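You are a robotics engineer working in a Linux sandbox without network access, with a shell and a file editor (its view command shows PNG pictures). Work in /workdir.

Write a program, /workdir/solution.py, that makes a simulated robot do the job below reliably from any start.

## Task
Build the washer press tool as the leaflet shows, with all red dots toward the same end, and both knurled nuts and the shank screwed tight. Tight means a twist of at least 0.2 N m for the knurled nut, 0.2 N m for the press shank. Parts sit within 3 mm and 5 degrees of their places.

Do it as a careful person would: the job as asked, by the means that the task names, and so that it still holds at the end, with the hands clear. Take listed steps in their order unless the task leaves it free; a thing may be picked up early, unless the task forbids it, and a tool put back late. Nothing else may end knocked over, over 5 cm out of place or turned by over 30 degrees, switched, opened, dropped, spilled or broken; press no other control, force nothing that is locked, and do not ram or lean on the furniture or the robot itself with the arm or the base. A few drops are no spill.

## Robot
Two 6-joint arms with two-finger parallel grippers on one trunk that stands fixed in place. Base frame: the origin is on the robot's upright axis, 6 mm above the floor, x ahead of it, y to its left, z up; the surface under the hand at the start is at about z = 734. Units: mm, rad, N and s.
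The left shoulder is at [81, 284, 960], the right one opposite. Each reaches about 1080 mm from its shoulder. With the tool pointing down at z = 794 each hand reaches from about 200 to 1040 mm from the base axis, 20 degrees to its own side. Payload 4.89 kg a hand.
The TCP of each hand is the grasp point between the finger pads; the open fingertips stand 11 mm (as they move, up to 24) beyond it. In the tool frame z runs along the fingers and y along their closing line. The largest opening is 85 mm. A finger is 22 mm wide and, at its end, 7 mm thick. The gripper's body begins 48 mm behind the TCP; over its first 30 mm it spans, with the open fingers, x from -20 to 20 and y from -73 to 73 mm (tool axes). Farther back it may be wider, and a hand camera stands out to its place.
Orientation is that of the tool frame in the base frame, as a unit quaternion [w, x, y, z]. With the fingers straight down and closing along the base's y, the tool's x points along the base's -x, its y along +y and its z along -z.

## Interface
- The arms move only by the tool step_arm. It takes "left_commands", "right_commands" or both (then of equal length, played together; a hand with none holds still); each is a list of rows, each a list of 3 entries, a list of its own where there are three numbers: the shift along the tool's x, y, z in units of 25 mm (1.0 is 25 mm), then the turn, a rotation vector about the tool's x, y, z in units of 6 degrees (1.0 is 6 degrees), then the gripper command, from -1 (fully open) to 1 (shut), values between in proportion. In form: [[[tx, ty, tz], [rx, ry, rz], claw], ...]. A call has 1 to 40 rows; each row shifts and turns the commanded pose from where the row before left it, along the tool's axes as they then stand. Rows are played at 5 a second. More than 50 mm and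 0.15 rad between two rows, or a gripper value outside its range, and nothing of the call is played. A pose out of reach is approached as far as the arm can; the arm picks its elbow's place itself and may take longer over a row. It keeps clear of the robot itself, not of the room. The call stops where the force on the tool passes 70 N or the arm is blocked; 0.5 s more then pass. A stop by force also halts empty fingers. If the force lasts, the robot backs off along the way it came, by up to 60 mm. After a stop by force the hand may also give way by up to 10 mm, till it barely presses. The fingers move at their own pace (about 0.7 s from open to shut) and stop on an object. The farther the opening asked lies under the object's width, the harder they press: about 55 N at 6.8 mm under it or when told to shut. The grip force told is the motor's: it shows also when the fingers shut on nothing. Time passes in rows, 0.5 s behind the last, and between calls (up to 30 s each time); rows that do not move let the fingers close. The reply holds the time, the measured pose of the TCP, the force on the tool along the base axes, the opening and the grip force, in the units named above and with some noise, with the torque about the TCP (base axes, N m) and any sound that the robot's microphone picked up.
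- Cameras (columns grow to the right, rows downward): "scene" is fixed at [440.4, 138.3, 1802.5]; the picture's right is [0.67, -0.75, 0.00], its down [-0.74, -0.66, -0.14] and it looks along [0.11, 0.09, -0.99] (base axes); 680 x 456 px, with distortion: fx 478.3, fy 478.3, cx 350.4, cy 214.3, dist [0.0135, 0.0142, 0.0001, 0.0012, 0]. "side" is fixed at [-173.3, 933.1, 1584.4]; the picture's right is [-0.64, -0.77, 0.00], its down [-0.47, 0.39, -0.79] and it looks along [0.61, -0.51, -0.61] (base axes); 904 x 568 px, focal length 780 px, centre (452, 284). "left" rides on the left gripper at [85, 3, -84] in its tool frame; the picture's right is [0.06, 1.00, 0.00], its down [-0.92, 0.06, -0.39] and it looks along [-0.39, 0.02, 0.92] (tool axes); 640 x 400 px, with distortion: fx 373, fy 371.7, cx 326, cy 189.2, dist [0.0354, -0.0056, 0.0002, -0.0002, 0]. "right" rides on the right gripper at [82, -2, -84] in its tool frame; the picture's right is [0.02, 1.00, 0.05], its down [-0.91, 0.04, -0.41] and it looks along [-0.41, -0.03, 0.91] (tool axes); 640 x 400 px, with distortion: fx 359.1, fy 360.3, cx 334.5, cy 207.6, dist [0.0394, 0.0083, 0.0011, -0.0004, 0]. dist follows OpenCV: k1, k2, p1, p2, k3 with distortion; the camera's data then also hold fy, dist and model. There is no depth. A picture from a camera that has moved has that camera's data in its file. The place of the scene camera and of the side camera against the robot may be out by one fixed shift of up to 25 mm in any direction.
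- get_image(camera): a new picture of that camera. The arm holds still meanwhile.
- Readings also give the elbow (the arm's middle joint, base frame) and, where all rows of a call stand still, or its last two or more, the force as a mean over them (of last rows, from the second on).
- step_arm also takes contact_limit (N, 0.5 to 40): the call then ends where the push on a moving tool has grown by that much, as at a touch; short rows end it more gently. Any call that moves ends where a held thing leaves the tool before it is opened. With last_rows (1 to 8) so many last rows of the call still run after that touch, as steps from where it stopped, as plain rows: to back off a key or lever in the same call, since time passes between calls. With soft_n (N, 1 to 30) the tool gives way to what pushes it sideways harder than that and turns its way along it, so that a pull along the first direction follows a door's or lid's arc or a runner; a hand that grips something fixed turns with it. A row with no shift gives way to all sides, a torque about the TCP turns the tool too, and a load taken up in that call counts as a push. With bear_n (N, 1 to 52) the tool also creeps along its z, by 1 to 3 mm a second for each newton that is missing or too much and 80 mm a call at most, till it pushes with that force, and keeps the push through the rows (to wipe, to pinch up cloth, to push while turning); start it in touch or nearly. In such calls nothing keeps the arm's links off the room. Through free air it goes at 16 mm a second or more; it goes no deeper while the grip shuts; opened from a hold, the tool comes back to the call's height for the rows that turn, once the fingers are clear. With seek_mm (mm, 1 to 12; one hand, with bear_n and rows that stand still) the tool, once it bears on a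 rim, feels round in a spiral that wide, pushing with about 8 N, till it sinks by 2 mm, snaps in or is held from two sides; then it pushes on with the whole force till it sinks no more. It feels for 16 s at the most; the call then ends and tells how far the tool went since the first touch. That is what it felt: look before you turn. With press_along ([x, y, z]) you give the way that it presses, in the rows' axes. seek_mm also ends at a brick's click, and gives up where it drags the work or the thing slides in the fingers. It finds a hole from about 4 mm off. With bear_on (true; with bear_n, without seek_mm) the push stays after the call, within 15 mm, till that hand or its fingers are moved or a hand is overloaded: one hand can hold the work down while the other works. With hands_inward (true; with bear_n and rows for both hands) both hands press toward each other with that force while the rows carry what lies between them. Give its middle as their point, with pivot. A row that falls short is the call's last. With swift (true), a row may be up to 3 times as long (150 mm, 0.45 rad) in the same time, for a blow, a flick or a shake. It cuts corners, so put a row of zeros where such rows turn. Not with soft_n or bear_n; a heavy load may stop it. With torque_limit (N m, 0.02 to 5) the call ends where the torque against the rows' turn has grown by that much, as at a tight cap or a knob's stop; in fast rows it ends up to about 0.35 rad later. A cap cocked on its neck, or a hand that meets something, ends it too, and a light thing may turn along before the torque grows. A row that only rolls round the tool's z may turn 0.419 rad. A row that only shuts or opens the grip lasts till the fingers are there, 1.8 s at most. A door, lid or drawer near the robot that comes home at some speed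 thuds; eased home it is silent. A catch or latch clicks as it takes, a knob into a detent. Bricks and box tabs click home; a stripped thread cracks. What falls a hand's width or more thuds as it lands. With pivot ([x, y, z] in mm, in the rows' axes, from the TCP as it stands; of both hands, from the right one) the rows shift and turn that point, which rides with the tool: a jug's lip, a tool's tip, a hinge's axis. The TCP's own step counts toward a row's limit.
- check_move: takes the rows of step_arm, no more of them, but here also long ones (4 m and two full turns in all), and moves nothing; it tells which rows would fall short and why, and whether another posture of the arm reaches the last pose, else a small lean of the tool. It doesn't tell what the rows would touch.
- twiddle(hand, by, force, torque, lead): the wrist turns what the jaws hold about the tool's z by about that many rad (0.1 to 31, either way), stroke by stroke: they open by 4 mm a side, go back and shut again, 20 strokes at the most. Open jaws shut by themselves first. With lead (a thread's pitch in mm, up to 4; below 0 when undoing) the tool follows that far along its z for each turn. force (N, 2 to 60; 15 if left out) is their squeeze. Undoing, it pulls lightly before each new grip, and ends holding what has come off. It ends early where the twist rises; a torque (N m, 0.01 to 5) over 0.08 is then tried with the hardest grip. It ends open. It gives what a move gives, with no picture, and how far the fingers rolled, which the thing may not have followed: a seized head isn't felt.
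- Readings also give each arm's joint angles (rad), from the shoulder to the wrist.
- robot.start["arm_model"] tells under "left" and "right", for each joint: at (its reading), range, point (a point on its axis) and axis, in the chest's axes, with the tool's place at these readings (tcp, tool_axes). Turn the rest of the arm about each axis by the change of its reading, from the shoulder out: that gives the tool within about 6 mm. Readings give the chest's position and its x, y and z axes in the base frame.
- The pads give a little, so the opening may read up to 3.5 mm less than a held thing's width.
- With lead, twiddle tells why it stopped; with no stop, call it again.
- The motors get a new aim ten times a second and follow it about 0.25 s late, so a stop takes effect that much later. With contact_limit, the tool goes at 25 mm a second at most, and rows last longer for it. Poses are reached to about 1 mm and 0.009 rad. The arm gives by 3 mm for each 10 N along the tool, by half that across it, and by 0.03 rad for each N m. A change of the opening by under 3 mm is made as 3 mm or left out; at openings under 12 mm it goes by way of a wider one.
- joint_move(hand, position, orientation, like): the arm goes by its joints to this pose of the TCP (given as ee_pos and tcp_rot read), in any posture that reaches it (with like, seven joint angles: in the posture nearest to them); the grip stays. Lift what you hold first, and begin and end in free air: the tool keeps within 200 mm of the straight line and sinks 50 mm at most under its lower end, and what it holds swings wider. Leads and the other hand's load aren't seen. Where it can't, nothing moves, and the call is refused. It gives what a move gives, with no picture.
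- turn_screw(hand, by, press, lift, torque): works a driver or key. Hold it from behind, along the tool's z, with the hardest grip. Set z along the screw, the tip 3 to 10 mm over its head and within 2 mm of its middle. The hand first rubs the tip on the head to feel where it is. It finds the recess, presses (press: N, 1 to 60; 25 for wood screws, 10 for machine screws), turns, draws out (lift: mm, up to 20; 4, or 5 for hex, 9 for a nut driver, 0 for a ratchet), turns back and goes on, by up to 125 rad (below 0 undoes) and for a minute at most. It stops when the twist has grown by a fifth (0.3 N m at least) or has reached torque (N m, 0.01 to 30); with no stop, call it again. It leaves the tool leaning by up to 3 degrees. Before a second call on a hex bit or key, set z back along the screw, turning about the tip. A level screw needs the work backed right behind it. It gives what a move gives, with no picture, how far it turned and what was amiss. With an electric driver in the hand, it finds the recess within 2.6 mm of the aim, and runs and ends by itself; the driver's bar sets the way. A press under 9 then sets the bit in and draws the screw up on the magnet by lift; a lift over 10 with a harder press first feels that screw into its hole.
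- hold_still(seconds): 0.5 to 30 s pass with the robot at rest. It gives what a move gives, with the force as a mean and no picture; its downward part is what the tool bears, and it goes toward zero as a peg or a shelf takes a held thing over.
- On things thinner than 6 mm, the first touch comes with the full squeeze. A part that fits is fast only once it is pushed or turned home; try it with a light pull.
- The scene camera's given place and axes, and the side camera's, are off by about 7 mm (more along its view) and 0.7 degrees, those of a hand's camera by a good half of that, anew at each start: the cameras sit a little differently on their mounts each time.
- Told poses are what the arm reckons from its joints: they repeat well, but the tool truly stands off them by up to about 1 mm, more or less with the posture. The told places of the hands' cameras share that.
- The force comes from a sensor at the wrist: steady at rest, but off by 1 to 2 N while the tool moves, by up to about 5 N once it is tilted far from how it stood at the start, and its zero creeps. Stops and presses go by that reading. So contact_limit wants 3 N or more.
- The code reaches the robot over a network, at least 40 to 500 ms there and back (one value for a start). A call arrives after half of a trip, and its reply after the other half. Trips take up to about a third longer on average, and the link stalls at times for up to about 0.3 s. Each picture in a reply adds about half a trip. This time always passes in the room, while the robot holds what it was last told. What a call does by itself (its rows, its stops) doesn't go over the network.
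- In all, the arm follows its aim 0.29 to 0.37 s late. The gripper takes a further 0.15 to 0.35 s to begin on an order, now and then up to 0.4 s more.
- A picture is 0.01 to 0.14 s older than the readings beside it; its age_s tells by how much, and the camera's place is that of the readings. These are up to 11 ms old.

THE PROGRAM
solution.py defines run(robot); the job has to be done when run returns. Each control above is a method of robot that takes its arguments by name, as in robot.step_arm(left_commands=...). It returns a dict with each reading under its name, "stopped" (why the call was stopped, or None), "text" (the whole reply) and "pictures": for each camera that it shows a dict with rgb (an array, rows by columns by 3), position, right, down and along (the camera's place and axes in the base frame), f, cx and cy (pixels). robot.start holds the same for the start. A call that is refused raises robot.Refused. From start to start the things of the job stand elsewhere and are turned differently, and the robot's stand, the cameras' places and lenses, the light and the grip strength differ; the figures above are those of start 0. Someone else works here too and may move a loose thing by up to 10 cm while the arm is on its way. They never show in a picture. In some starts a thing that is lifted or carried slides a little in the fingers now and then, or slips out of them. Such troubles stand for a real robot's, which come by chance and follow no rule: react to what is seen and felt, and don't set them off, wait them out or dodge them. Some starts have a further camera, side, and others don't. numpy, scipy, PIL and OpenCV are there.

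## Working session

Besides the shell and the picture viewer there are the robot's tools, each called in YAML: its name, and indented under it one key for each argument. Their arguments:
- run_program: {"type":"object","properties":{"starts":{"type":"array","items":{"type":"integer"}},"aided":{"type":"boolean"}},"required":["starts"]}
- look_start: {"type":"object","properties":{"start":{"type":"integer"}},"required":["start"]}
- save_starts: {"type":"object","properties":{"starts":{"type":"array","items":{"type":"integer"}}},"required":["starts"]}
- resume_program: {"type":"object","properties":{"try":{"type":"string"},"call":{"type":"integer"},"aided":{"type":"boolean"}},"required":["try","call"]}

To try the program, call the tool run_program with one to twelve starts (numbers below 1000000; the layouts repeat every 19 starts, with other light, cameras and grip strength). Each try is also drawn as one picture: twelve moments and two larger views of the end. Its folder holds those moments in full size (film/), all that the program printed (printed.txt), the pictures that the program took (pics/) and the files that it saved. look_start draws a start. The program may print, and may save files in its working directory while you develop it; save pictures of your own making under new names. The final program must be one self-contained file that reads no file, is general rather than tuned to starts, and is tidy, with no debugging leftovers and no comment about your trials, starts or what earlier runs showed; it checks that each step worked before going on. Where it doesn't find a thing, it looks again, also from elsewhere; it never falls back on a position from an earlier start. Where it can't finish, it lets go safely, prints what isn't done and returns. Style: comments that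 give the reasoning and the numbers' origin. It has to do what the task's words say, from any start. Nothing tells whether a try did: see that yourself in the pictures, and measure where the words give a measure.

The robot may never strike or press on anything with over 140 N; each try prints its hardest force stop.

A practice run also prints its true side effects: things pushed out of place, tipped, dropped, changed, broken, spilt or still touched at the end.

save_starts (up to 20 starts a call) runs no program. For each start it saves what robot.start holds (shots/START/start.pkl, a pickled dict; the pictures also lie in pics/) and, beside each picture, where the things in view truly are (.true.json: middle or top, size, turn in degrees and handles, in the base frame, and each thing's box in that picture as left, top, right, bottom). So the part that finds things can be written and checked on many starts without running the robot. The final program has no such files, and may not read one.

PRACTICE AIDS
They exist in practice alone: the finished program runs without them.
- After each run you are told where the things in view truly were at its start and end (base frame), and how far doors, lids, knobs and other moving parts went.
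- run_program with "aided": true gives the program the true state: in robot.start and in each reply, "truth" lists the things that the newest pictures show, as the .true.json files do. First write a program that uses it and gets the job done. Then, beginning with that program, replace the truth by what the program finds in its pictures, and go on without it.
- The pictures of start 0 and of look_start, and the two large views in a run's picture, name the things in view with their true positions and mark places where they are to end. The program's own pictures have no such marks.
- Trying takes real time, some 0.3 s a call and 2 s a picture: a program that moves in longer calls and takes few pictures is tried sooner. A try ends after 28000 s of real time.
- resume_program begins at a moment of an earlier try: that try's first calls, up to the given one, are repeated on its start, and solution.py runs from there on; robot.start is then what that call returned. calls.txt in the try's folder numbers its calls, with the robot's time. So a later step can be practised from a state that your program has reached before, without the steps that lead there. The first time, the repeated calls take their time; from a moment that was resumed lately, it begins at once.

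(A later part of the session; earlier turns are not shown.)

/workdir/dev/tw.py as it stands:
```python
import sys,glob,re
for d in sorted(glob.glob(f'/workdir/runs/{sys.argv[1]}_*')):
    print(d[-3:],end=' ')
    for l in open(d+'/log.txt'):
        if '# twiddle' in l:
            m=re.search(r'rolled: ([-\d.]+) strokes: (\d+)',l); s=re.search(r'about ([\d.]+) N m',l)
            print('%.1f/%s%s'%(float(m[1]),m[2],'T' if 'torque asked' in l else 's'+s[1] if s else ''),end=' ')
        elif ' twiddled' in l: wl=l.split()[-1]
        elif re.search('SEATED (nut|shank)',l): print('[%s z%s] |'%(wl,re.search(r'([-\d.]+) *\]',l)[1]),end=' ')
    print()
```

resume_program:
  try: "023_start76"
  call: 131
  aided: true

```text
start 76: the program ran to its end; ended at 350 s after 29 calls; force stops 0; side effects: none; picture: runs/026_start76/film.png
truly, at the start (base frame, mm): press tool bolster middle [648.0, 178.0, 765.0], turned -94.0 degrees; die plate middle [569.0, 524.0, 762.0], turned -43.0 degrees; stripper plate middle [653.0, 446.0, 760.0], turned 50.0 degrees; punch plate middle [712.0, 583.0, 763.0], turned 131.0 degrees; backing plate middle [442.0, 466.0, 754.0], turned 137.0 degrees; locating dowel middle [592.0, -17.0, 770.0], turned -148.0 degrees; small die ring middle [569.0, -4.0, 753.0], turned 141.0 degrees; strip guide middle [604.0, 401.0, 759.0], turned -43.0 degrees; guide pillar middle [795.0, 27.0, 803.0], turned 144.0 degrees; urethane spring middle [547.0, 209.0, 765.0], turned 67.0 degrees; small punch middle [732.0, -125.0, 778.0], turned 85.0 degrees; locating dowel middle [578.0, -43.0, 770.0], turned 171.0 degrees; large die ring middle [532.0, 75.0, 741.0], turned -24.0 degrees; strip guide middle [571.0, 366.0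, 759.0], turned -43.0 degrees; guide pillar middle [804.0, -13.0, 803.0], turned -23.0 degrees; urethane spring middle [746.0, -34.0, 777.0], turned -145.0 degrees
truly, at the end (base frame, mm): press tool bolster middle [648.0, 178.0, 765.0], turned -94.0 degrees; die plate middle [569.0, 524.0, 762.0], turned -43.0 degrees; stripper plate middle [653.0, 446.0, 760.0], turned 50.0 degrees; punch plate middle [712.0, 583.0, 763.0], turned 131.0 degrees; backing plate middle [442.0, 466.0, 754.0], turned 137.0 degrees; locating dowel middle [666.0, 142.0, 768.0], turned -141.0 degrees; small die ring middle [569.0, -4.0, 753.0], turned 141.0 degrees; strip guide middle [604.0, 401.0, 759.0], turned -43.0 degrees; guide pillar middle [795.0, 27.0, 803.0], turned 144.0 degrees; urethane spring middle [547.0, 209.0, 765.0], turned 67.0 degrees; small punch middle [732.0, -125.0, 778.0], turned 85.0 degrees; locating dowel middle [578.0, -43.0, 770.0], turned 171.0 degrees; large die ring middle [532.0, 75.0, 741.0], turned -24.0 degrees; strip guide middle [571.0, 366.0, 759.0], turned -43.0 degrees; guide pillar middle [804.0, -13.0, 803.0], turned -23.0 degrees; urethane spring middle [746.0, -34.0, 777.0], turned -145.0 degrees
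```

```bash
cd /workdir; cat runs/026*/log.txt
```

```text
112 299 bolster [ 0.15  0.13 -0.1 ] 0.03 0.76
112 299 measure dowel [ 0.55  0.65 -1.83] [0.4  0.45 0.31 0.6  0.6 ]
112 299 [1.35 1.18 9.93] [0.07 0.05 1.  ] 0.6
116 310 drive [ 0.3  0.3 -0.2] [-0.7  0.   5.4]
117 312 drive [ 0.8  0.7 -0.5] [-0.5  1.  13.1]
118 313 drive [ 0.3  0.6 -0.6] [ 0.5  1.5 17.2]
119 315 drive [ 0.4  0.2 -1.1] [-0.4  1.4 23.8]
120 317 drive [ 0.4  0.2 -1.2] [ 0.1  2.1 31.9]
121 318 drive [ 0.4  0.4 -2.1] [-0.5  0.9 36.9]
122 320 drive [ 0.3  0.2 -2.2] [-0.1  1.3 44.5]
123 322 drive [ 0.3  0.2 -2.4] [-1.8  0.5 51.5]
123 322 press [0.13 0.13 7.29]
124 325 press [-0.17 -0.17  7.09]
125 328 press [-1.47 -1.07  6.59]
126 330 press [-2.87 -1.97  5.19]
127 333 pressed [-5.17 -3.47 -1.01] [-3.4 -1.8 50.1]
134 349 bolster [-0.28 -0.1   0.23] -0.0 0.75
134 349 measure dowel [-1.21 -0.5   0.02] [0.51 0.51 0.32 0.35 0.34]
134 349 SEATED dowel [-1.21 -0.5   0.02] [ 0.    0.   -0.01] 0.51
134 349 saved end cpu 0.99 wall min 0.82
```

```bash
cd /workdir && cat src/80_job.py
```

```text
# ---------------------------------------------------------------------------
# The job
# ---------------------------------------------------------------------------

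# The leaflet's steps 2 to 13: each part's place on the bolster, the height of its underside
# where it first meets what it goes into or over, and how far short of home the fingers must let go.
Seat = namedtuple("Seat", "kind x y z entry short")
SEATS = [*(Seat("dowel", *p, 10, 22, 0) for p in DOWELS),
         Seat("die plate", 0, 0, 22, 60, 0),
         Seat("large ring", 18, 0, 22, 36, 7.5), Seat("small ring", -18, 0, 22, 36, 7.5),
         *(Seat("strip guide", 0, y, 36, 60, 0) for y in (20, -20)),
         Seat("stripper plate", 0, 0, 44, 60, 0),
         *(Seat("nut", *p, 54, 62, 0) for p in STUDS),
         *(Seat("pillar", *p, 4, 22, 0) for p in PILLARS),
         *(Seat("spring", *p, 22, 114, 0) for p in PILLARS),
         Seat("punch plate", 0, 0, 82, 114, 0),
         Seat("large punch", 18, 0, 45, 100, 4.5), Seat("small punch", -18, 0, 45, 100, 4.5),
         Seat("backing plate", 0, 0, 100, 124, 0),
         Seat("shank", 0, 0, 116, 124, 0)]
LEADS = {"nut": 1.25, "shank": 1.5}  # the pitches of M8 and M10
TWIST = 0.35  # in N m: well over the 0.2 that count as tight, and about where worn pads slip on a nut
# Where to aim on each try, along and across the hand. The chamfers catch about a mm, and the camera
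# on the hand judges less well along its own line of sight.
AIMS = [(0, 0), (0, 0), (1, 0), (-1, 0), (0, 1), (0, -1), (2, 0), (-2, 0)]


class Job(Handler):
    def __init__(self, robot):
        super().__init__(robot)
        self.faults = []  # what is amiss, to be told at the end

    def build(self):
        self.survey()
        for seat in SEATS:
            self.mount(seat)

    def mount(self, seat):
        """Get one part into its seat, beginning anew from what is seen whenever something goes wrong."""
        world, trouble = self.world, f"the {seat.kind} could not be taken as its seat needs"
        self.tried, self.sweeps_left = [], 2
        for _ in range(12):
            try:
                self.free_hands()
                if seat not in world.built:
                    self.advance(seat)
                if seat in world.built:
                    return self.inspect(seat)
            except (Mishap, self.robot.Refused) as mishap:
                trouble = str(mishap)
                note("MISHAP", trouble)
        raise Mishap(trouble)

    def advance(self, seat):
        world, arms = self.world, self.arms
        if not world.built or seat.kind in LEADS:
            # The TCP stands up to 45 mm above the end of a thread.
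            self.bring_near([world.scale * np.array([s.x, s.y, s.entry + 45]) for s in SEATS
                             if s.kind in LEADS and (s == seat or not world.built)])
        things = self.search(seat.kind)
        things = list(filter(world.on_bolster, things)) or things  # one that fell there is in the way
        if seat.kind in LEADS and len(self.tried) < 5:
            arms = [arm for arm in arms if self.leaves_room(arm, seat)] or arms
        plan = self.take(things, partial(self.plan_seat, seat), arms)
        if plan:
            self.insert(plan, seat)
        else:
            self.make_ready(min(things, key=lambda t: norm(t.centre - world.bolster.centre)))

    def leaves_room(self, arm, seat):
        """Whether this arm can screw a part home while the other one holds the bolster."""
        middle, below = self.world.scale * np.array(HANDLES[seat.kind])
        work = pose(apply(self.world.home(seat), (middle - below + tip_reach(20)) * Z), DOWN)
        return arm.strain(shifted(work, 20 * Z)) < 0.9 and self.holding_route(arm, work) is not None

    def holding_route(self, busy, work):
        """The other hand's route to a spot 8 mm inside the bolster's rim."""
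        rim = self.world.scale * np.array([(x, y, 22) for x in range(-87, 88, 29) for y in (-47, 47)])
        return self.planner().brace(self.other(busy), apply(self.world.bolster.T, rim), busy, work)

    def plan_seat(self, seat, planner, thing):
        """A plan that ends with the red dot toward the bolster's. A pin held aslant may be let go early."""
        shape, way = thing.shape, seat.entry - seat.z
        spins = np.radians(np.arange(0, 360, 10 if shape.round else 180 if shape.dot is None else 360))
        for short in [seat.short] + [0.65 * way] * (shape.round and seat.kind not in LEADS):
            goals = [self.world.home(seat) @ pose(self.world.scale * short * Z, rot(a * Z)) for a in spins]
            plan = planner.transfer(thing, goals, self.world.scale * (way - short) + 12, square=seat.kind in LEADS)
            if plan:
                return plan
        return None

    def insert(self, plan, seat):
        """Bring the held part over its seat, measure both in one picture, lower it and let go."""
        arm, world = plan.arm, self.world
        entry = world.scale * (seat.entry - seat.z)
        short = arm.load.at(plan.goal).centre[2] - arm.load.at(world.home(seat)).centre[2]
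        fitting = inv(world.home(seat)) @ shifted(plan.goal, -short * Z)

        def above(gap):
            return shifted(world.home(seat) @ fitting, (entry + gap) * Z) @ inv(arm.load.T)

        self.travel(arm, arm.within_reach(above(20)))
        for along, across in AIMS:
            if not world.track_bolster(self.look_past_load(arm)):
                self.regain_bolster()
                self.travel(arm, arm.within_reach(above(20)))
                world.track_bolster(self.look_past_load(arm))
            if seat.kind in LEADS and (norm(arm.load.T[:2, 3]) > 1.8 or norm(arm.load.axis[:2]) > 0.04):
                raise Mishap(f"the {seat.kind} sits askew in the fingers")
            sideways = arm.T[:3, 1]
            arm.settle(shifted(above(4), along * np.cross(sideways, Z) + across * sideways))
            if self.lower(arm, seat, entry, short):
                break
            if arm.feel(above(10), 5, 15) and arm.holding:  # it is in far enough to stick
                break
        else:
            raise Mishap(f"the {seat.kind} did not go into its seat")
        stuck = self.height(arm.held, seat) > short + 2
        if seat.kind in LEADS:
            self.screw(arm, seat)
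        world.built[seat] = arm.load.at(world.home(seat) @ fitting)
        self.release(arm, world.built[seat])
        if seat.kind == "dowel" or stuck and seat.kind not in LEADS:
            self.press(seat)

    def look_past_load(self, arm):
        """Pictures of the bolster under a held part; from both sides, if less than 30 cm of its edges show."""
        views, here = [self.check_load(arm)], arm.aim
        if len(views[0].outline(self.world.bolster, self.world.things)[0]) * self.world.bolster.shape.spacing < 300:
            for side in (-50, 50):
                arm.move(arm.within_reach(shifted(here, side * self.world.bolster.T[:3, 1])))
                views.append(self.check_load(arm))
            arm.move(here)
        return views

    def height(self, thing, seat):
        return thing.centre[2] - thing.at(self.world.home(seat)).centre[2]

    def lower(self, arm, seat, entry, short):
        """Lower the held part, slowly through the entry. Returns whether it got to where it may be let go."""
        def down_to(height, step, limit):
            return arm.feel(shifted(arm.aim, (height - self.height(arm.held, seat)) * Z), step, limit)

        free = arm.force
        note("above", local(self.world.home(seat), arm.held.T[:3, 3]), "entry", entry, free)
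        if seat.kind in LEADS:
            return down_to(0, 1, 4) and self.catch_thread(arm, free)
        for height, step, limit in ((max(entry - 6, short), 1, 6), (short - 1.5, 4, 10)):
            if down_to(height, step, limit) and self.height(arm.held, seat) > short + 1.5:
                note("touch", local(self.world.home(seat), arm.held.T[:3, 3]))
                arm.push(14)  # the pads slip from about 24 N on
                note("pushed", local(self.world.home(seat), arm.held.T[:3, 3]), arm.held.axis[:2] * 57.3, arm.force - free)
                if self.height(arm.held, seat) > (entry - 4 if arm.load.shape.round else 3):
                    arm.wiggle(12)
                    note("wiggled", local(self.world.home(seat), arm.held.T[:3, 3]), arm.held.axis[:2] * 57.3, arm.force - free)
                arm.relax(free)
                if self.height(arm.held, seat) > height + 1:
                    break
        if not arm.holding:
            raise Mishap(f"the {seat.kind} slipped out of the fingers")
        if seat.kind == "dowel" and self.height(arm.held, seat) < entry - 2:  # the push has tipped it outward
            arm.play([shifted(arm.aim, (self.world.home(seat)[:3, 3] - arm.held.centre) * (1, 1, 0))], loaded=True)
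        note("end", local(self.world.home(seat), arm.held.T[:3, 3]), arm.force - free)
        # A dowel may stick after 2 mm and then stands by itself; a loose pin would still topple there.
        depth = 2 if seat.kind == "dowel" or arm.load.shape.squat else 5
        return self.height(arm.held, seat) < (entry - depth if arm.load.shape.round else short + 3)

    @staticmethod
    def catch_thread(arm, free):
        """Give the part a third of a turn under a light push. Returns whether it then holds against a light pull.

        A nut holds the hand back; the shank lifts the punch plate along, which weighs 7 to 11 N.
        """
        rolls = np.linspace(0, min(2.2, 2.8 - arm.wrist(arm.T)[2]), 8)
        arm.play([arm.aim @ pose(axes=rot(roll * Z)) for roll in rolls], bear_n=6)
        down = arm.aim
        caught = arm.feel(shifted(down, 8 * Z), 1, 7 + max(0, (arm.force - free)[2])) or (free - arm.force)[2] > 4
        note("caught", caught, arm.force - free)
        if caught:
            arm.play(arm.line(arm.aim, shifted(down, 1.5 * Z), 2))
        arm.relax(free)
        return caught and arm.holding

    @contextmanager
    def bolster_held(self, busy):
        """Hold the bolster down with the other hand, if that can be done; else it may turn before a thread is tight."""
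        arm, route = self.other(busy), self.holding_route(busy, shifted(busy.T, -6 * Z))
        if route is None:
            yield
            return
        parking, outside, above = route
        arm.opening = 0
        try:
            with suppress(Mishap):
                arm.move(outside)
                arm.move(above, step=20)
                arm.hold_down()
            note("brace", local(self.world.bolster.T, apply(arm.T, 24 * Z)), arm.force, busy.force)
            yield
        finally:
            note("unbrace", arm.force)
            with suppress(Mishap):
                arm.move(shifted(arm.aim, 20 * Z), outside, parking)

    def screw(self, arm, seat):
        """Run the part down its thread and tighten it. If the twist rises early, it sits cocked: undo it."""
        def twiddle(by, **options):
            reply = self.robot.twiddle(hand=arm.side, by=by, lead=float(np.copysign(lead, by)), **options)
            for each in self.arms:
                each.read(reply)
            arm.aim, arm.opening = arm.T, arm.width
            note("twiddled", local(self.world.home(seat), arm.held.T[:3, 3]), arm.held.axis[:2] * 57.3, arm.width, way_left)
            why = reply["stopped"] or ""
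            slip = re.search(r"([\d.]+) N m", why)
            return reply.get("fingers rolled", 0), TWIST if "torque asked" in why else float(slip[1]) if slip else 0

        lead, squeeze, way_left, stalls = LEADS[seat.kind], arm.opening, self.height(arm.held, seat), 0
        with self.bolster_held(arm):
            for _ in range(7):
                rolled, twist = twiddle(31, force=30, torque=TWIST)  # a lighter squeeze may slip unnoticed
                way_left -= rolled / (2 * np.pi) * lead
                stalls += twist > 0.75 * TWIST
                # It was no passing snag if a fresh grip gets it little farther. Past the thread's end, something slips.
                if stalls > 1 and twist and rolled < 4 or way_left < -3:
                    break
                # The tool follows the thread only about half of the way, and would lose the knurl.
                arm.move(shifted(arm.aim, (max(way_left, 0) - self.height(arm.held, seat)) * Z))
            if way_left > 3.5:
                twiddle(-31)
                arm.grip(squeeze)
                raise Mishap(f"the {seat.kind} did not run down its thread")
        if not stalls:
            self.faults.append(f"the {seat.kind} could not be screwed tight")

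    def press(self, seat):
        """Push a part home with the fingertips, which straddle the pillar or stud that stands through it."""
        thing, entry = self.world.built[seat], self.world.scale * (seat.entry - seat.z)
        opening = {"spring": 19, "punch plate": 16, "backing plate": 16}.get(seat.kind, 0)
        top = apply(self.world.home(seat), (thing.shape.size[2] if thing.shape.round else thing.shape.boxes[0, 3]) * Z)
        arm, tool = self.planner(thing).touch(top, opening, entry + 10)
        if arm is None:
            return
        self.travel(arm, shifted(tool, (entry + 15) * Z))
        arm.grip(opening)
        if arm.feel(shifted(tool, -4 * Z), 3, 4):
            # A dowel may need up to 49 N. The push grows by stages, as it overshoots where the part gives way.
            least = arm.drive((arm.T - tool)[2, 3] - 0.45 * entry, 46) if seat.kind == "dowel" else 0
            for force in (25, 40, 52, 52, 52, 52, 52, 52) if thing.shape.round else (30, 30):
                note("press", (arm.T - tool)[:3, 3])
                before = arm.T[2, 3]
                arm.push(float(np.clip(least, force, 52)))
                if arm.T[2, 3] < tool[2, 3] or force > 50 and arm.T[2, 3] > before - 0.2:
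                    break
        note("pressed", (arm.T - tool)[:3, 3], arm.force)
        arm.move(arm.within_reach(shifted(arm.aim, 40 * Z)), step=10)

    def inspect(self, seat):
        """See that a part is home, and press it if it stands high. One that stays out counts as loose again."""
        world, thing = self.world, self.world.built[seat]
        for presses_left in (2, 1, 0):
            arm = min(self.arms, key=lambda a: norm(a.T[:3, 3] - thing.centre))
            views = self.two_looks(arm, thing.centre, arm.T)
            if not world.track_bolster(views):
                self.regain_bolster()
                views = self.two_looks(arm, thing.centre, arm.T)
            lifts = np.arange(0, world.scale * (seat.entry - seat.z) + 2, 3)
            # Its seat keeps a round part upright, all but a dowel that is barely in.
            sigma = UPRIGHT if thing.shape.round and seat.kind != "dowel" else LOOSE
            seen, quality = world.measure([thing.at(shifted(thing.T, lift * Z)) for lift in lifts], views,
                                          world.besides(thing), sigma)
            off = seen.centre - thing.centre
            note("SEATED", seat.kind, off, np.degrees(rotvec(seen.T @ inv(thing.T))), quality)
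            there = quality > POOR_MATCH and norm(off[:2]) < 3 + max(0, off[2]) / 3
            last = seat.kind in LEADS or not presses_left
            if there and off[2] < (2.5 if last else 1.6):  # 3 mm are allowed, and the cameras err by up to 1
                return
            if last or not there:
                break
            self.press(seat)
        del world.built[seat]
        thing.T = seen.T
        world.update(thing, views)
        raise Mishap(f"the {seat.kind} is not in its seat")

    def withdraw(self):
        """Put down whatever is held and take both hands out of the way."""
        for _ in range(3):
            with suppress(Mishap, self.robot.Refused):
                self.free_hands()
                for arm in self.arms:
                    self.park(arm)
                return


def run(robot):
    job = Job(robot)
    try:
        job.build()
    except Exception as mishap:  # whatever it was, the hands must let go and the rest be told
        left = [seat.kind for seat in SEATS if job.world is None or seat not in job.world.built]
        job.faults += [str(mishap), f"not in place: {', '.join(left) or 'nothing'}"]
    job.withdraw()
    print(f"Not finished: {'; '.join(job.faults)}." if job.faults else "The washer press tool is built.")
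```

```bash
cd /workdir && cat dev/build.sh dev/wrap.py dev/x.py && python3 dev/tw.py 023 2>&1 | tail -80
```

```text
#!/bin/bash
# concatenates src/ into dev/lib.py (and solution.py with "sol" + extra files, or "final" without the notes)
cd /workdir
python3 - <<'P'
import glob
parts=[open(f).read().strip('\n') for f in sorted(glob.glob('src/*.py'))]
open('dev/lib.py','w').write(parts[0]+'\n\n'+'\n\n\n'.join(parts[1:])+'\n')
P
if [ "$1" = sol ]; then shift; cat dev/lib.py "$@" > solution.py; fi
grep -v -E '^\s*note\(' dev/lib.py > dev/final.py
if [ "$1" = final ]; then cp dev/final.py solution.py; fi
python3 -m py_compile solution.py dev/lib.py dev/final.py


# ---- development wrapper (never part of the final program)
import sys as _sys, types as _types, pickle as _pickle, time as _time, traceback as _tb, os as _os
np.set_printoptions(precision=2, suppress=True, linewidth=250)
_T0 = _time.time()
_log = open('log.txt', 'w', buffering=1); _S = dict(n=0, t=0, job=None, views=[])
def note(*a): print('%d %.0f' % (_S['n'], _S['t']), *[round(float(x), 2) if isinstance(x, (float, np.floating)) else x for x in a], file=_log)
class Proxy:
    def __init__(s, r): s.r = r; s.start = r.start; s.Refused = r.Refused
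    def __reduce__(s): return (int, ())
    def __getattr__(s, name):
        def call(**k):
            _S['n'] += 1
            if _S['t'] > CAP or _time.time() - _T0 > 60 * WALL: raise RuntimeError('time cap')
            r = getattr(s.r, name)(**k); _S['t'] = r.get('time', _S['t'])
            if name != 'get_image' and (r.get('stopped') or name != 'step_arm' or 'seek_mm' in k) and 'changed by as much' not in (r.get('stopped') or ''):
                note('  #', name, {a: b for a, b in k.items() if 'commands' not in a}, '|', ' '.join(l for l in r['text'].split('\n') if not l.startswith(('left_', 'right_', 'chest', 'time', 'left joints', 'right joints'))).replace('the force on the tool changed by as much as was asked; the commanded pose now lies on the row\'s line, as far along as the tool got', 'CONTACT')[:420])
            return r
        return call
def _register():
    m = _types.ModuleType('lib'); m.__dict__.update({k: v for k, v in globals().items() if k != '__name__'}); _sys.modules['lib'] = m
    for c in (Shape, Thing, Camera, View, World, Arm, Job, Seat, Plan): c.__module__ = 'lib'
_look = Arm.look
def _look2(s):
    v = _look(s); w = _S['job'].world
    _S['views'].append((_S['n'], s.side, s.T, s.width, s.load and (s.load.kind, s.held.T), [(t.kind, t.T) for t in w.things if t.kind in KIT] if w else [])); return v
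Arm.look = _look2
def save(job, tag):
    _pickle.dump((job, _S['n']), open(f'state_{tag}.pkl', 'wb')); note('saved', tag, 'cpu', _time.process_time(), 'wall min', (_time.time() - _T0) / 60)
def run(robot):
    _register(); robot = Proxy(robot)
    if RESUME:
        job, _S['n'] = _pickle.load(open(RESUME, 'rb')); job.robot = robot
        for a in job.arms: a.robot = robot; a.parking = pose((330, 620 * a.sign, 1050), tool_axes(0.6 * a.sign))
        job.world.__dict__.setdefault('ghosts', [])
        Shape.squat = property(lambda s: s.size[2] <= s.size[0], lambda s, v: None)
    else: job = Job(robot)
    _S['job'] = job
    try: script(job)
    except Exception: note(_tb.format_exc()); print(_tb.format_exc()[-400:])
    save(job, 'end'); _pickle.dump(_S['views'], open('views.pkl', 'wb'))
RESUME=None
LAST=19; CAP=4500; WALL=190
def script(job):
    try:
        if not RESUME: job.survey(); save(job,'s')
        for n,seat in enumerate(SEATS[:LAST]):
            if seat not in job.world.built: job.mount(seat); save(job,n)
        note('DONE',job.faults); print('done',job.faults)
    except Mishap as e: note('GAVE UP',e); print('gave up',e)
    job.withdraw()
t76 16.2/6 15.0/7T 16.1/6 12.7/7s0.30 [-1.61 z0.59] | 16.2/6 15.7/6 15.7/6 12.6/5 [-1.22 z0.74] | 16.2/6 12.7/6T 2.1/3T [-1.04 z-0.85] | 
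t77 16.2/6 15.7/6 2.2/3T 0.0/2T [1.11 z0.82] | 16.1/6 15.7/6 2.2/3T 0.0/2T [1.72 z0.45] | 16.1/6 5.3/4T 0.1/2T [-0.32 z-0.76] | 
t78 16.1/6 13.4/7T 0.0/2T [0.71 z0.66] | 16.1/6 13.1/7T 0.0/2T [1.31 z0.23] | 16.1/6 5.3/4T 0.0/2T [-0.31 z-1.44] | 
t79 16.1/6 15.7/6 6.6/5T 0.1/2T [-0.59 z-0.29] | 16.1/6 15.7/6 6.3/5T 0.0/2T [0.46 z1.03] | 16.2/6 2.2/3T 0.0/2T [-0.71 z-0.45] | 
t81 16.1/6 14.8/7T 0.2/2T [0.5 z0.2] | 16.1/6 14.8/7T 0.0/2T [0.27 z0.57] | 16.2/6 5.3/4T 0.0/2T [-1.39 z-0.66] | 
t83 16.2/6 11.1/6T 0.0/2T [0.96 z0.15] | 16.1/6 11.1/6T 0.1/2T [0.95 z0.51] | 16.2/6 5.3/4T 0.0/2T [-0.15 z-0.58] | 
t85 16.2/6 13.4/7T 0.0/2T [-0.07 z0.55] | 16.1/6 13.0/7T 0.0/2T [0.76 z0.23] | 16.1/6 6.7/5T 0.0/2T [-0.77 z-0.63] | 
t86 16.2/6 14.5/7 13.8/5 [-0.51 z0.57] | 16.2/6 15.7/6 7.9/5s0.30 13.4/5 [-1.46 z1.01] | 16.2/6 6.7/5T 0.3/2T [-1.36 z-0.39] | 
t89 16.2/6 15.7/6 3.5/4T 0.0/2T [-0.23 z0.86] | 16.2/6 15.7/6 3.5/4T 0.0/2T [0.82 z0.72] | 16.2/6 11.6/6T 0.0/2T [-1.17 z-0.13] | 
t92 16.1/6 15.7/6 1.8/3T 0.0/2T [1.77 z0.43] | 16.2/6 15.7/6 1.8/3T 0.0/2T [1.21 z0.29] | 16.1/6 10.6/6T 0.0/2T [-0.62 z-0.8] | 
t93 16.2/6 12.6/6 5.7/4T 4.4/5T 3.0/4T [-1.82 z0.14] | 
t94 16.2/6 15.7/6 1.4/3T 0.0/2T [0.25 z0.59] | 16.1/6 15.7/6 1.4/3T 0.0/2T [0.44 z0.46] | 16.1/6 7.1/5T 0.0/2T [-0.57 z-0.91] | 
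```

```bash
cd /workdir && ls runs | tail -30; for s in 76 86 93; do echo == $s; grep -n -E "twiddle|brace" runs/023_start$s/log.txt | cut -c1-420; done
```

```text
019_start49
020_start49
021_start44
021_start49
021_start50
021_start57
021_start58
021_start59
021_start60
021_start66
021_start67
021_start71
021_start73
021_start75
022_start67
023_start76
023_start77
023_start78
023_start79
023_start81
023_start83
023_start85
023_start86
023_start89
023_start92
023_start93
023_start94
024_start76
025_start76
026_start76
== 76
269:641 1490 brace [-83.03  52.07  30.88] [-6.6 -2.9 33.5] [-0.8 -1.3  1.7]
270:642 1554   # twiddle {'hand': 'right', 'by': 31, 'lead': 1.25, 'force': 30, 'torque': 0.35} | fingers rolled: 16.232 strokes: 6
271:642 1554 twiddled [-0.52  1.29  6.8 ] [0.43 0.34] 34.5 7.8
272:644 1629   # twiddle {'hand': 'right', 'by': 31, 'lead': 1.25, 'force': 30, 'torque': 0.35} | fingers rolled: 15.01 strokes: 7 stopped: the twist at the wrist rose to the torque asked for
273:644 1629 twiddled [-0.44  0.43  1.51] [ 0.48 -0.28] 33.6 4.57
274:646 1704   # twiddle {'hand': 'right', 'by': 31, 'lead': 1.25, 'force': 30, 'torque': 0.35} | fingers rolled: 16.057 strokes: 6
275:646 1704 twiddled [-2.24  0.44  2.62] [ 0.05 -0.57] 34.5 1.59
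276:648 1783   # twiddle {'hand': 'right', 'by': 31, 'lead': 1.25, 'force': 30, 'torque': 0.35} | fingers rolled: 12.671 strokes: 7 stopped: it turns too hard, or the strokes slip, at about 0.30 N m
277:648 1783 twiddled [-0.43  0.49 -0.59] [ 0.65 -0.63] 33.6 -1.61
278:648 1783 unbrace [-4.  -2.5 32.8]
299:703 1924 brace [ 82.11 -47.26  29.31] [-6.1 -1.9 29.6] [-0.4 -0.3 -2.5]
300:704 1987   # twiddle {'hand': 'left', 'by': 31, 'lead': 1.25, 'force': 30, 'torque': 0.35} | fingers rolled: 16.232 strokes: 6
301:704 1987 twiddled [-0.97  2.01  5.57] [ 0.33 -0.61] 34.5 8.26
302:706 2053   # twiddle {'hand': 'left', 'by': 31, 'lead': 1.25, 'force': 30, 'torque': 0.35} | fingers rolled: 15.708 strokes: 6
303:706 2053 twiddled [-0.56  1.35  2.26] [ 0.31 -0.5 ] 34.5 5.03
304:708 2127   # twiddle {'hand': 'left', 'by': 31, 'lead': 1.25, 'force': 30, 'torque': 0.35} | fingers rolled: 15.708 strokes: 6
305:708 2127 twiddled [-0.87  2.68 -0.62] [-0.23 -0.72] 34.5 1.9
306:710 2190   # twiddle {'hand': 'left', 'by': 31, 'lead': 1.25, 'force': 30, 'torque': 0.35} | fingers rolled: 12.566 strokes: 5
307:710 2190 twiddled [-0.25  1.2   0.28] [-0.4 -0.4] 34.5 -1.22
308:710 2190 unbrace [-3.5 -1.5 28.3]
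453:1001 2867 brace [-84.66 -43.04  30.85] [-3.7 -3.7 37. ] [ 0.7  1.1 -3.7]
454:1002 2933   # twiddle {'hand': 'right', 'by': 31, 'lead': 1.5, 'force': 30, 'torque': 0.35} | fingers rolled: 16.232 strokes: 6
455:1002 2933 twiddled [1.05 0.27 3.46] [ 0.47 -0.02] 39.1 5.86
456:1004 2999   # twiddle {'hand': 'right', 'by': 31, 'lead': 1.5, 'force': 30, 'torque': 0.35} | fingers rolled: 12.654 strokes: 6 stopped: the twist at the wrist rose to the torque asked for
457:1004 2999 twiddled [ 0.69  0.69 -1.65] [-0.08 -0.4 ] 39.1 1.98
458:1006 3029   # twiddle {'hand': 'right', 'by': 31, 'lead': 1.5, 'force': 30, 'torque': 0.35} | fingers rolled: 2.077 strokes: 3 stopped: the twist at the wrist rose to the torque asked for
459:1006 3029 twiddled [-0.35  0.19  0.56] [ 0.15 -0.42] 39.1 -1.04
460:1006 3029 unbrace [-2.4 -2.7 36.6]
== 86
140:387 668 brace [-76.92  49.82  29.53] [-4.1  0.2 25.9] [-0.5 -0.3 -0.3]
141:388 731   # twiddle {'hand': 'right', 'by': 31, 'lead': 1.25, 'force': 30, 'torque': 0.35} | stops so far: 1, the hardest at 70 N fingers rolled: 16.232 strokes: 6
142:388 731 twiddled [0.28 0.13 2.59] [-0.13 -0.08] 31.7 5.6
143:390 806   # twiddle {'hand': 'right', 'by': 31, 'lead': 1.25, 'force': 30, 'torque': 0.35} | stops so far: 1, the hardest at 70 N fingers rolled: 14.451 strokes: 7
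144:390 806 twiddled [-0.35 -0.09  1.  ] [-0.75 -0.44] 31.7 2.37
145:392 870   # twiddle {'hand': 'right', 'by': 31, 'lead': 1.25, 'force': 30, 'torque': 0.35} | stops so far: 1, the hardest at 70 N fingers rolled: 13.788 strokes: 5
146:392 870 twiddled [ 0.48 -0.26 -0.11] [-0.67 -0.57] 31.7 -0.51
147:392 870 unbrace [-0.6  0.6 25.1]
182:476 1027 brace [ 73.69 -45.34  28.91] [-4.6  0.9 30.7] [-0.9  0.5 -0.5]
183:477 1092   # twiddle {'hand': 'left', 'by': 31, 'lead': 1.25, 'force': 30, 'torque': 0.35} | stops so far: 1, the hardest at 70 N fingers rolled: 16.232 strokes: 6
184:477 1092 twiddled [-0.04  0.48  3.47] [0.25 0.46] 31.4 6.47
185:479 1158   # twiddle {'hand': 'left', 'by': 31, 'lead': 1.25, 'force': 30, 'torque': 0.35} | stops so far: 1, the hardest at 70 N fingers rolled: 15.708 strokes: 6
186:479 1158 twiddled [ 1.04 -0.14  0.07] [ 0.39 -0.22] 31.7 3.24
187:481 1216   # twiddle {'hand': 'left', 'by': 31, 'lead': 1.25, 'force': 30, 'torque': 0.35} | stops so far: 1, the hardest at 70 N fingers rolled: 7.924 strokes: 5 stopped: it turns too hard, or the strokes slip, at about 0.30 N m
188:481 1216 twiddled [-0.34  1.7  -0.92] [ 0.17 -0.73] 31.7 0.12
189:483 1278   # twiddle {'hand': 'left', 'by': 31, 'lead': 1.25, 'force': 30, 'torque': 0.35} | stops so far: 1, the hardest at 70 N fingers rolled: 13.439 strokes: 5
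190:483 1278 twiddled [-0.34  2.17 -0.03] [-0.3  -0.12] 31.7 -1.46
191:483 1278 unbrace [-0.6  1.3 29.9]
320:745 1784 brace [-79.52  48.68  25.02] [-4.6  1.  25.5] [ 0.7  0.6 -0.1]
321:746 1849   # twiddle {'hand': 'right', 'by': 31, 'lead': 1.5, 'force': 30, 'torque': 0.35} | stops so far: 1, the hardest at 70 N fingers rolled: 16.232 strokes: 6
322:746 1849 twiddled [1.41 0.16 0.51] [-0.33  0.62] 35.8 4.1
323:748 1900   # twiddle {'hand': 'right', 'by': 31, 'lead': 1.5, 'force': 30, 'torque': 0.35} | stops so far: 1, the hardest at 70 N fingers rolled: 6.65 strokes: 5 stopped: the twist at the wrist rose to the torque asked for
324:748 1900 twiddled [ 0.22  1.44 -0.68] [-0.28  0.75] 35.5 0.23
325:750 1916   # twiddle {'hand': 'right', 'by': 31, 'lead': 1.5, 'force': 30, 'torque': 0.35} | stops so far: 1, the hardest at 70 N fingers rolled: 0.314 strokes: 2 stopped: the twist at the wrist rose to the torque asked for
326:750 1916 twiddled [-0.24  1.11  1.72] [-0.53  0.98] 35.8 -1.36
327:750 1916 unbrace [-1.7  0.4 24.7]
== 93
162:440 897 brace [-82.21  48.58  29.85] [-5.5 -2.1 24.8] [ 0.9 -0.8  0. ]
163:441 959   # twiddle {'hand': 'right', 'by': 31, 'lead': 1.25, 'force': 30, 'torque': 0.35} | fingers rolled: 16.232 strokes: 6
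164:441 959 twiddled [-0.08  0.02  3.44] [0.36 0.05] 34.3 5.93
165:443 1023   # twiddle {'hand': 'right', 'by': 31, 'lead': 1.25, 'force': 30, 'torque': 0.35} | fingers rolled: 12.601 strokes: 6
166:443 1023 twiddled [-0.3   0.2   0.03] [ 0.2 -0.4] 34.3 2.7
167:445 1066   # twiddle {'hand': 'right', 'by': 31, 'lead': 1.25, 'force': 30, 'torque': 0.35} | fingers rolled: 5.742 strokes: 4 stopped: the twist at the wrist rose to the torque asked for
168:445 1066 twiddled [-0.5   0.26 -0.07] [-0.02 -0.74] 33.7 0.19
169:447 1114   # twiddle {'hand': 'right', 'by': 31, 'lead': 1.25, 'force': 30, 'torque': 0.35} | fingers rolled: 4.398 strokes: 5 stopped: the twist at the wrist rose to the torque asked for
170:447 1114 twiddled [0.03 0.86 0.63] [ 0.46 -0.75] 34.9 -0.95
171:449 1144   # twiddle {'hand': 'right', 'by': 31, 'lead': 1.25, 'force': 30, 'torque': 0.35} | fingers rolled: 3.002 strokes: 4 stopped: the twist at the wrist rose to the torque asked for
172:449 1144 twiddled [0.16 0.96 0.34] [-0.05 -1.14] 34.9 -1.82
173:449 1144 unbrace [-2.9 -2.  24.1]
```

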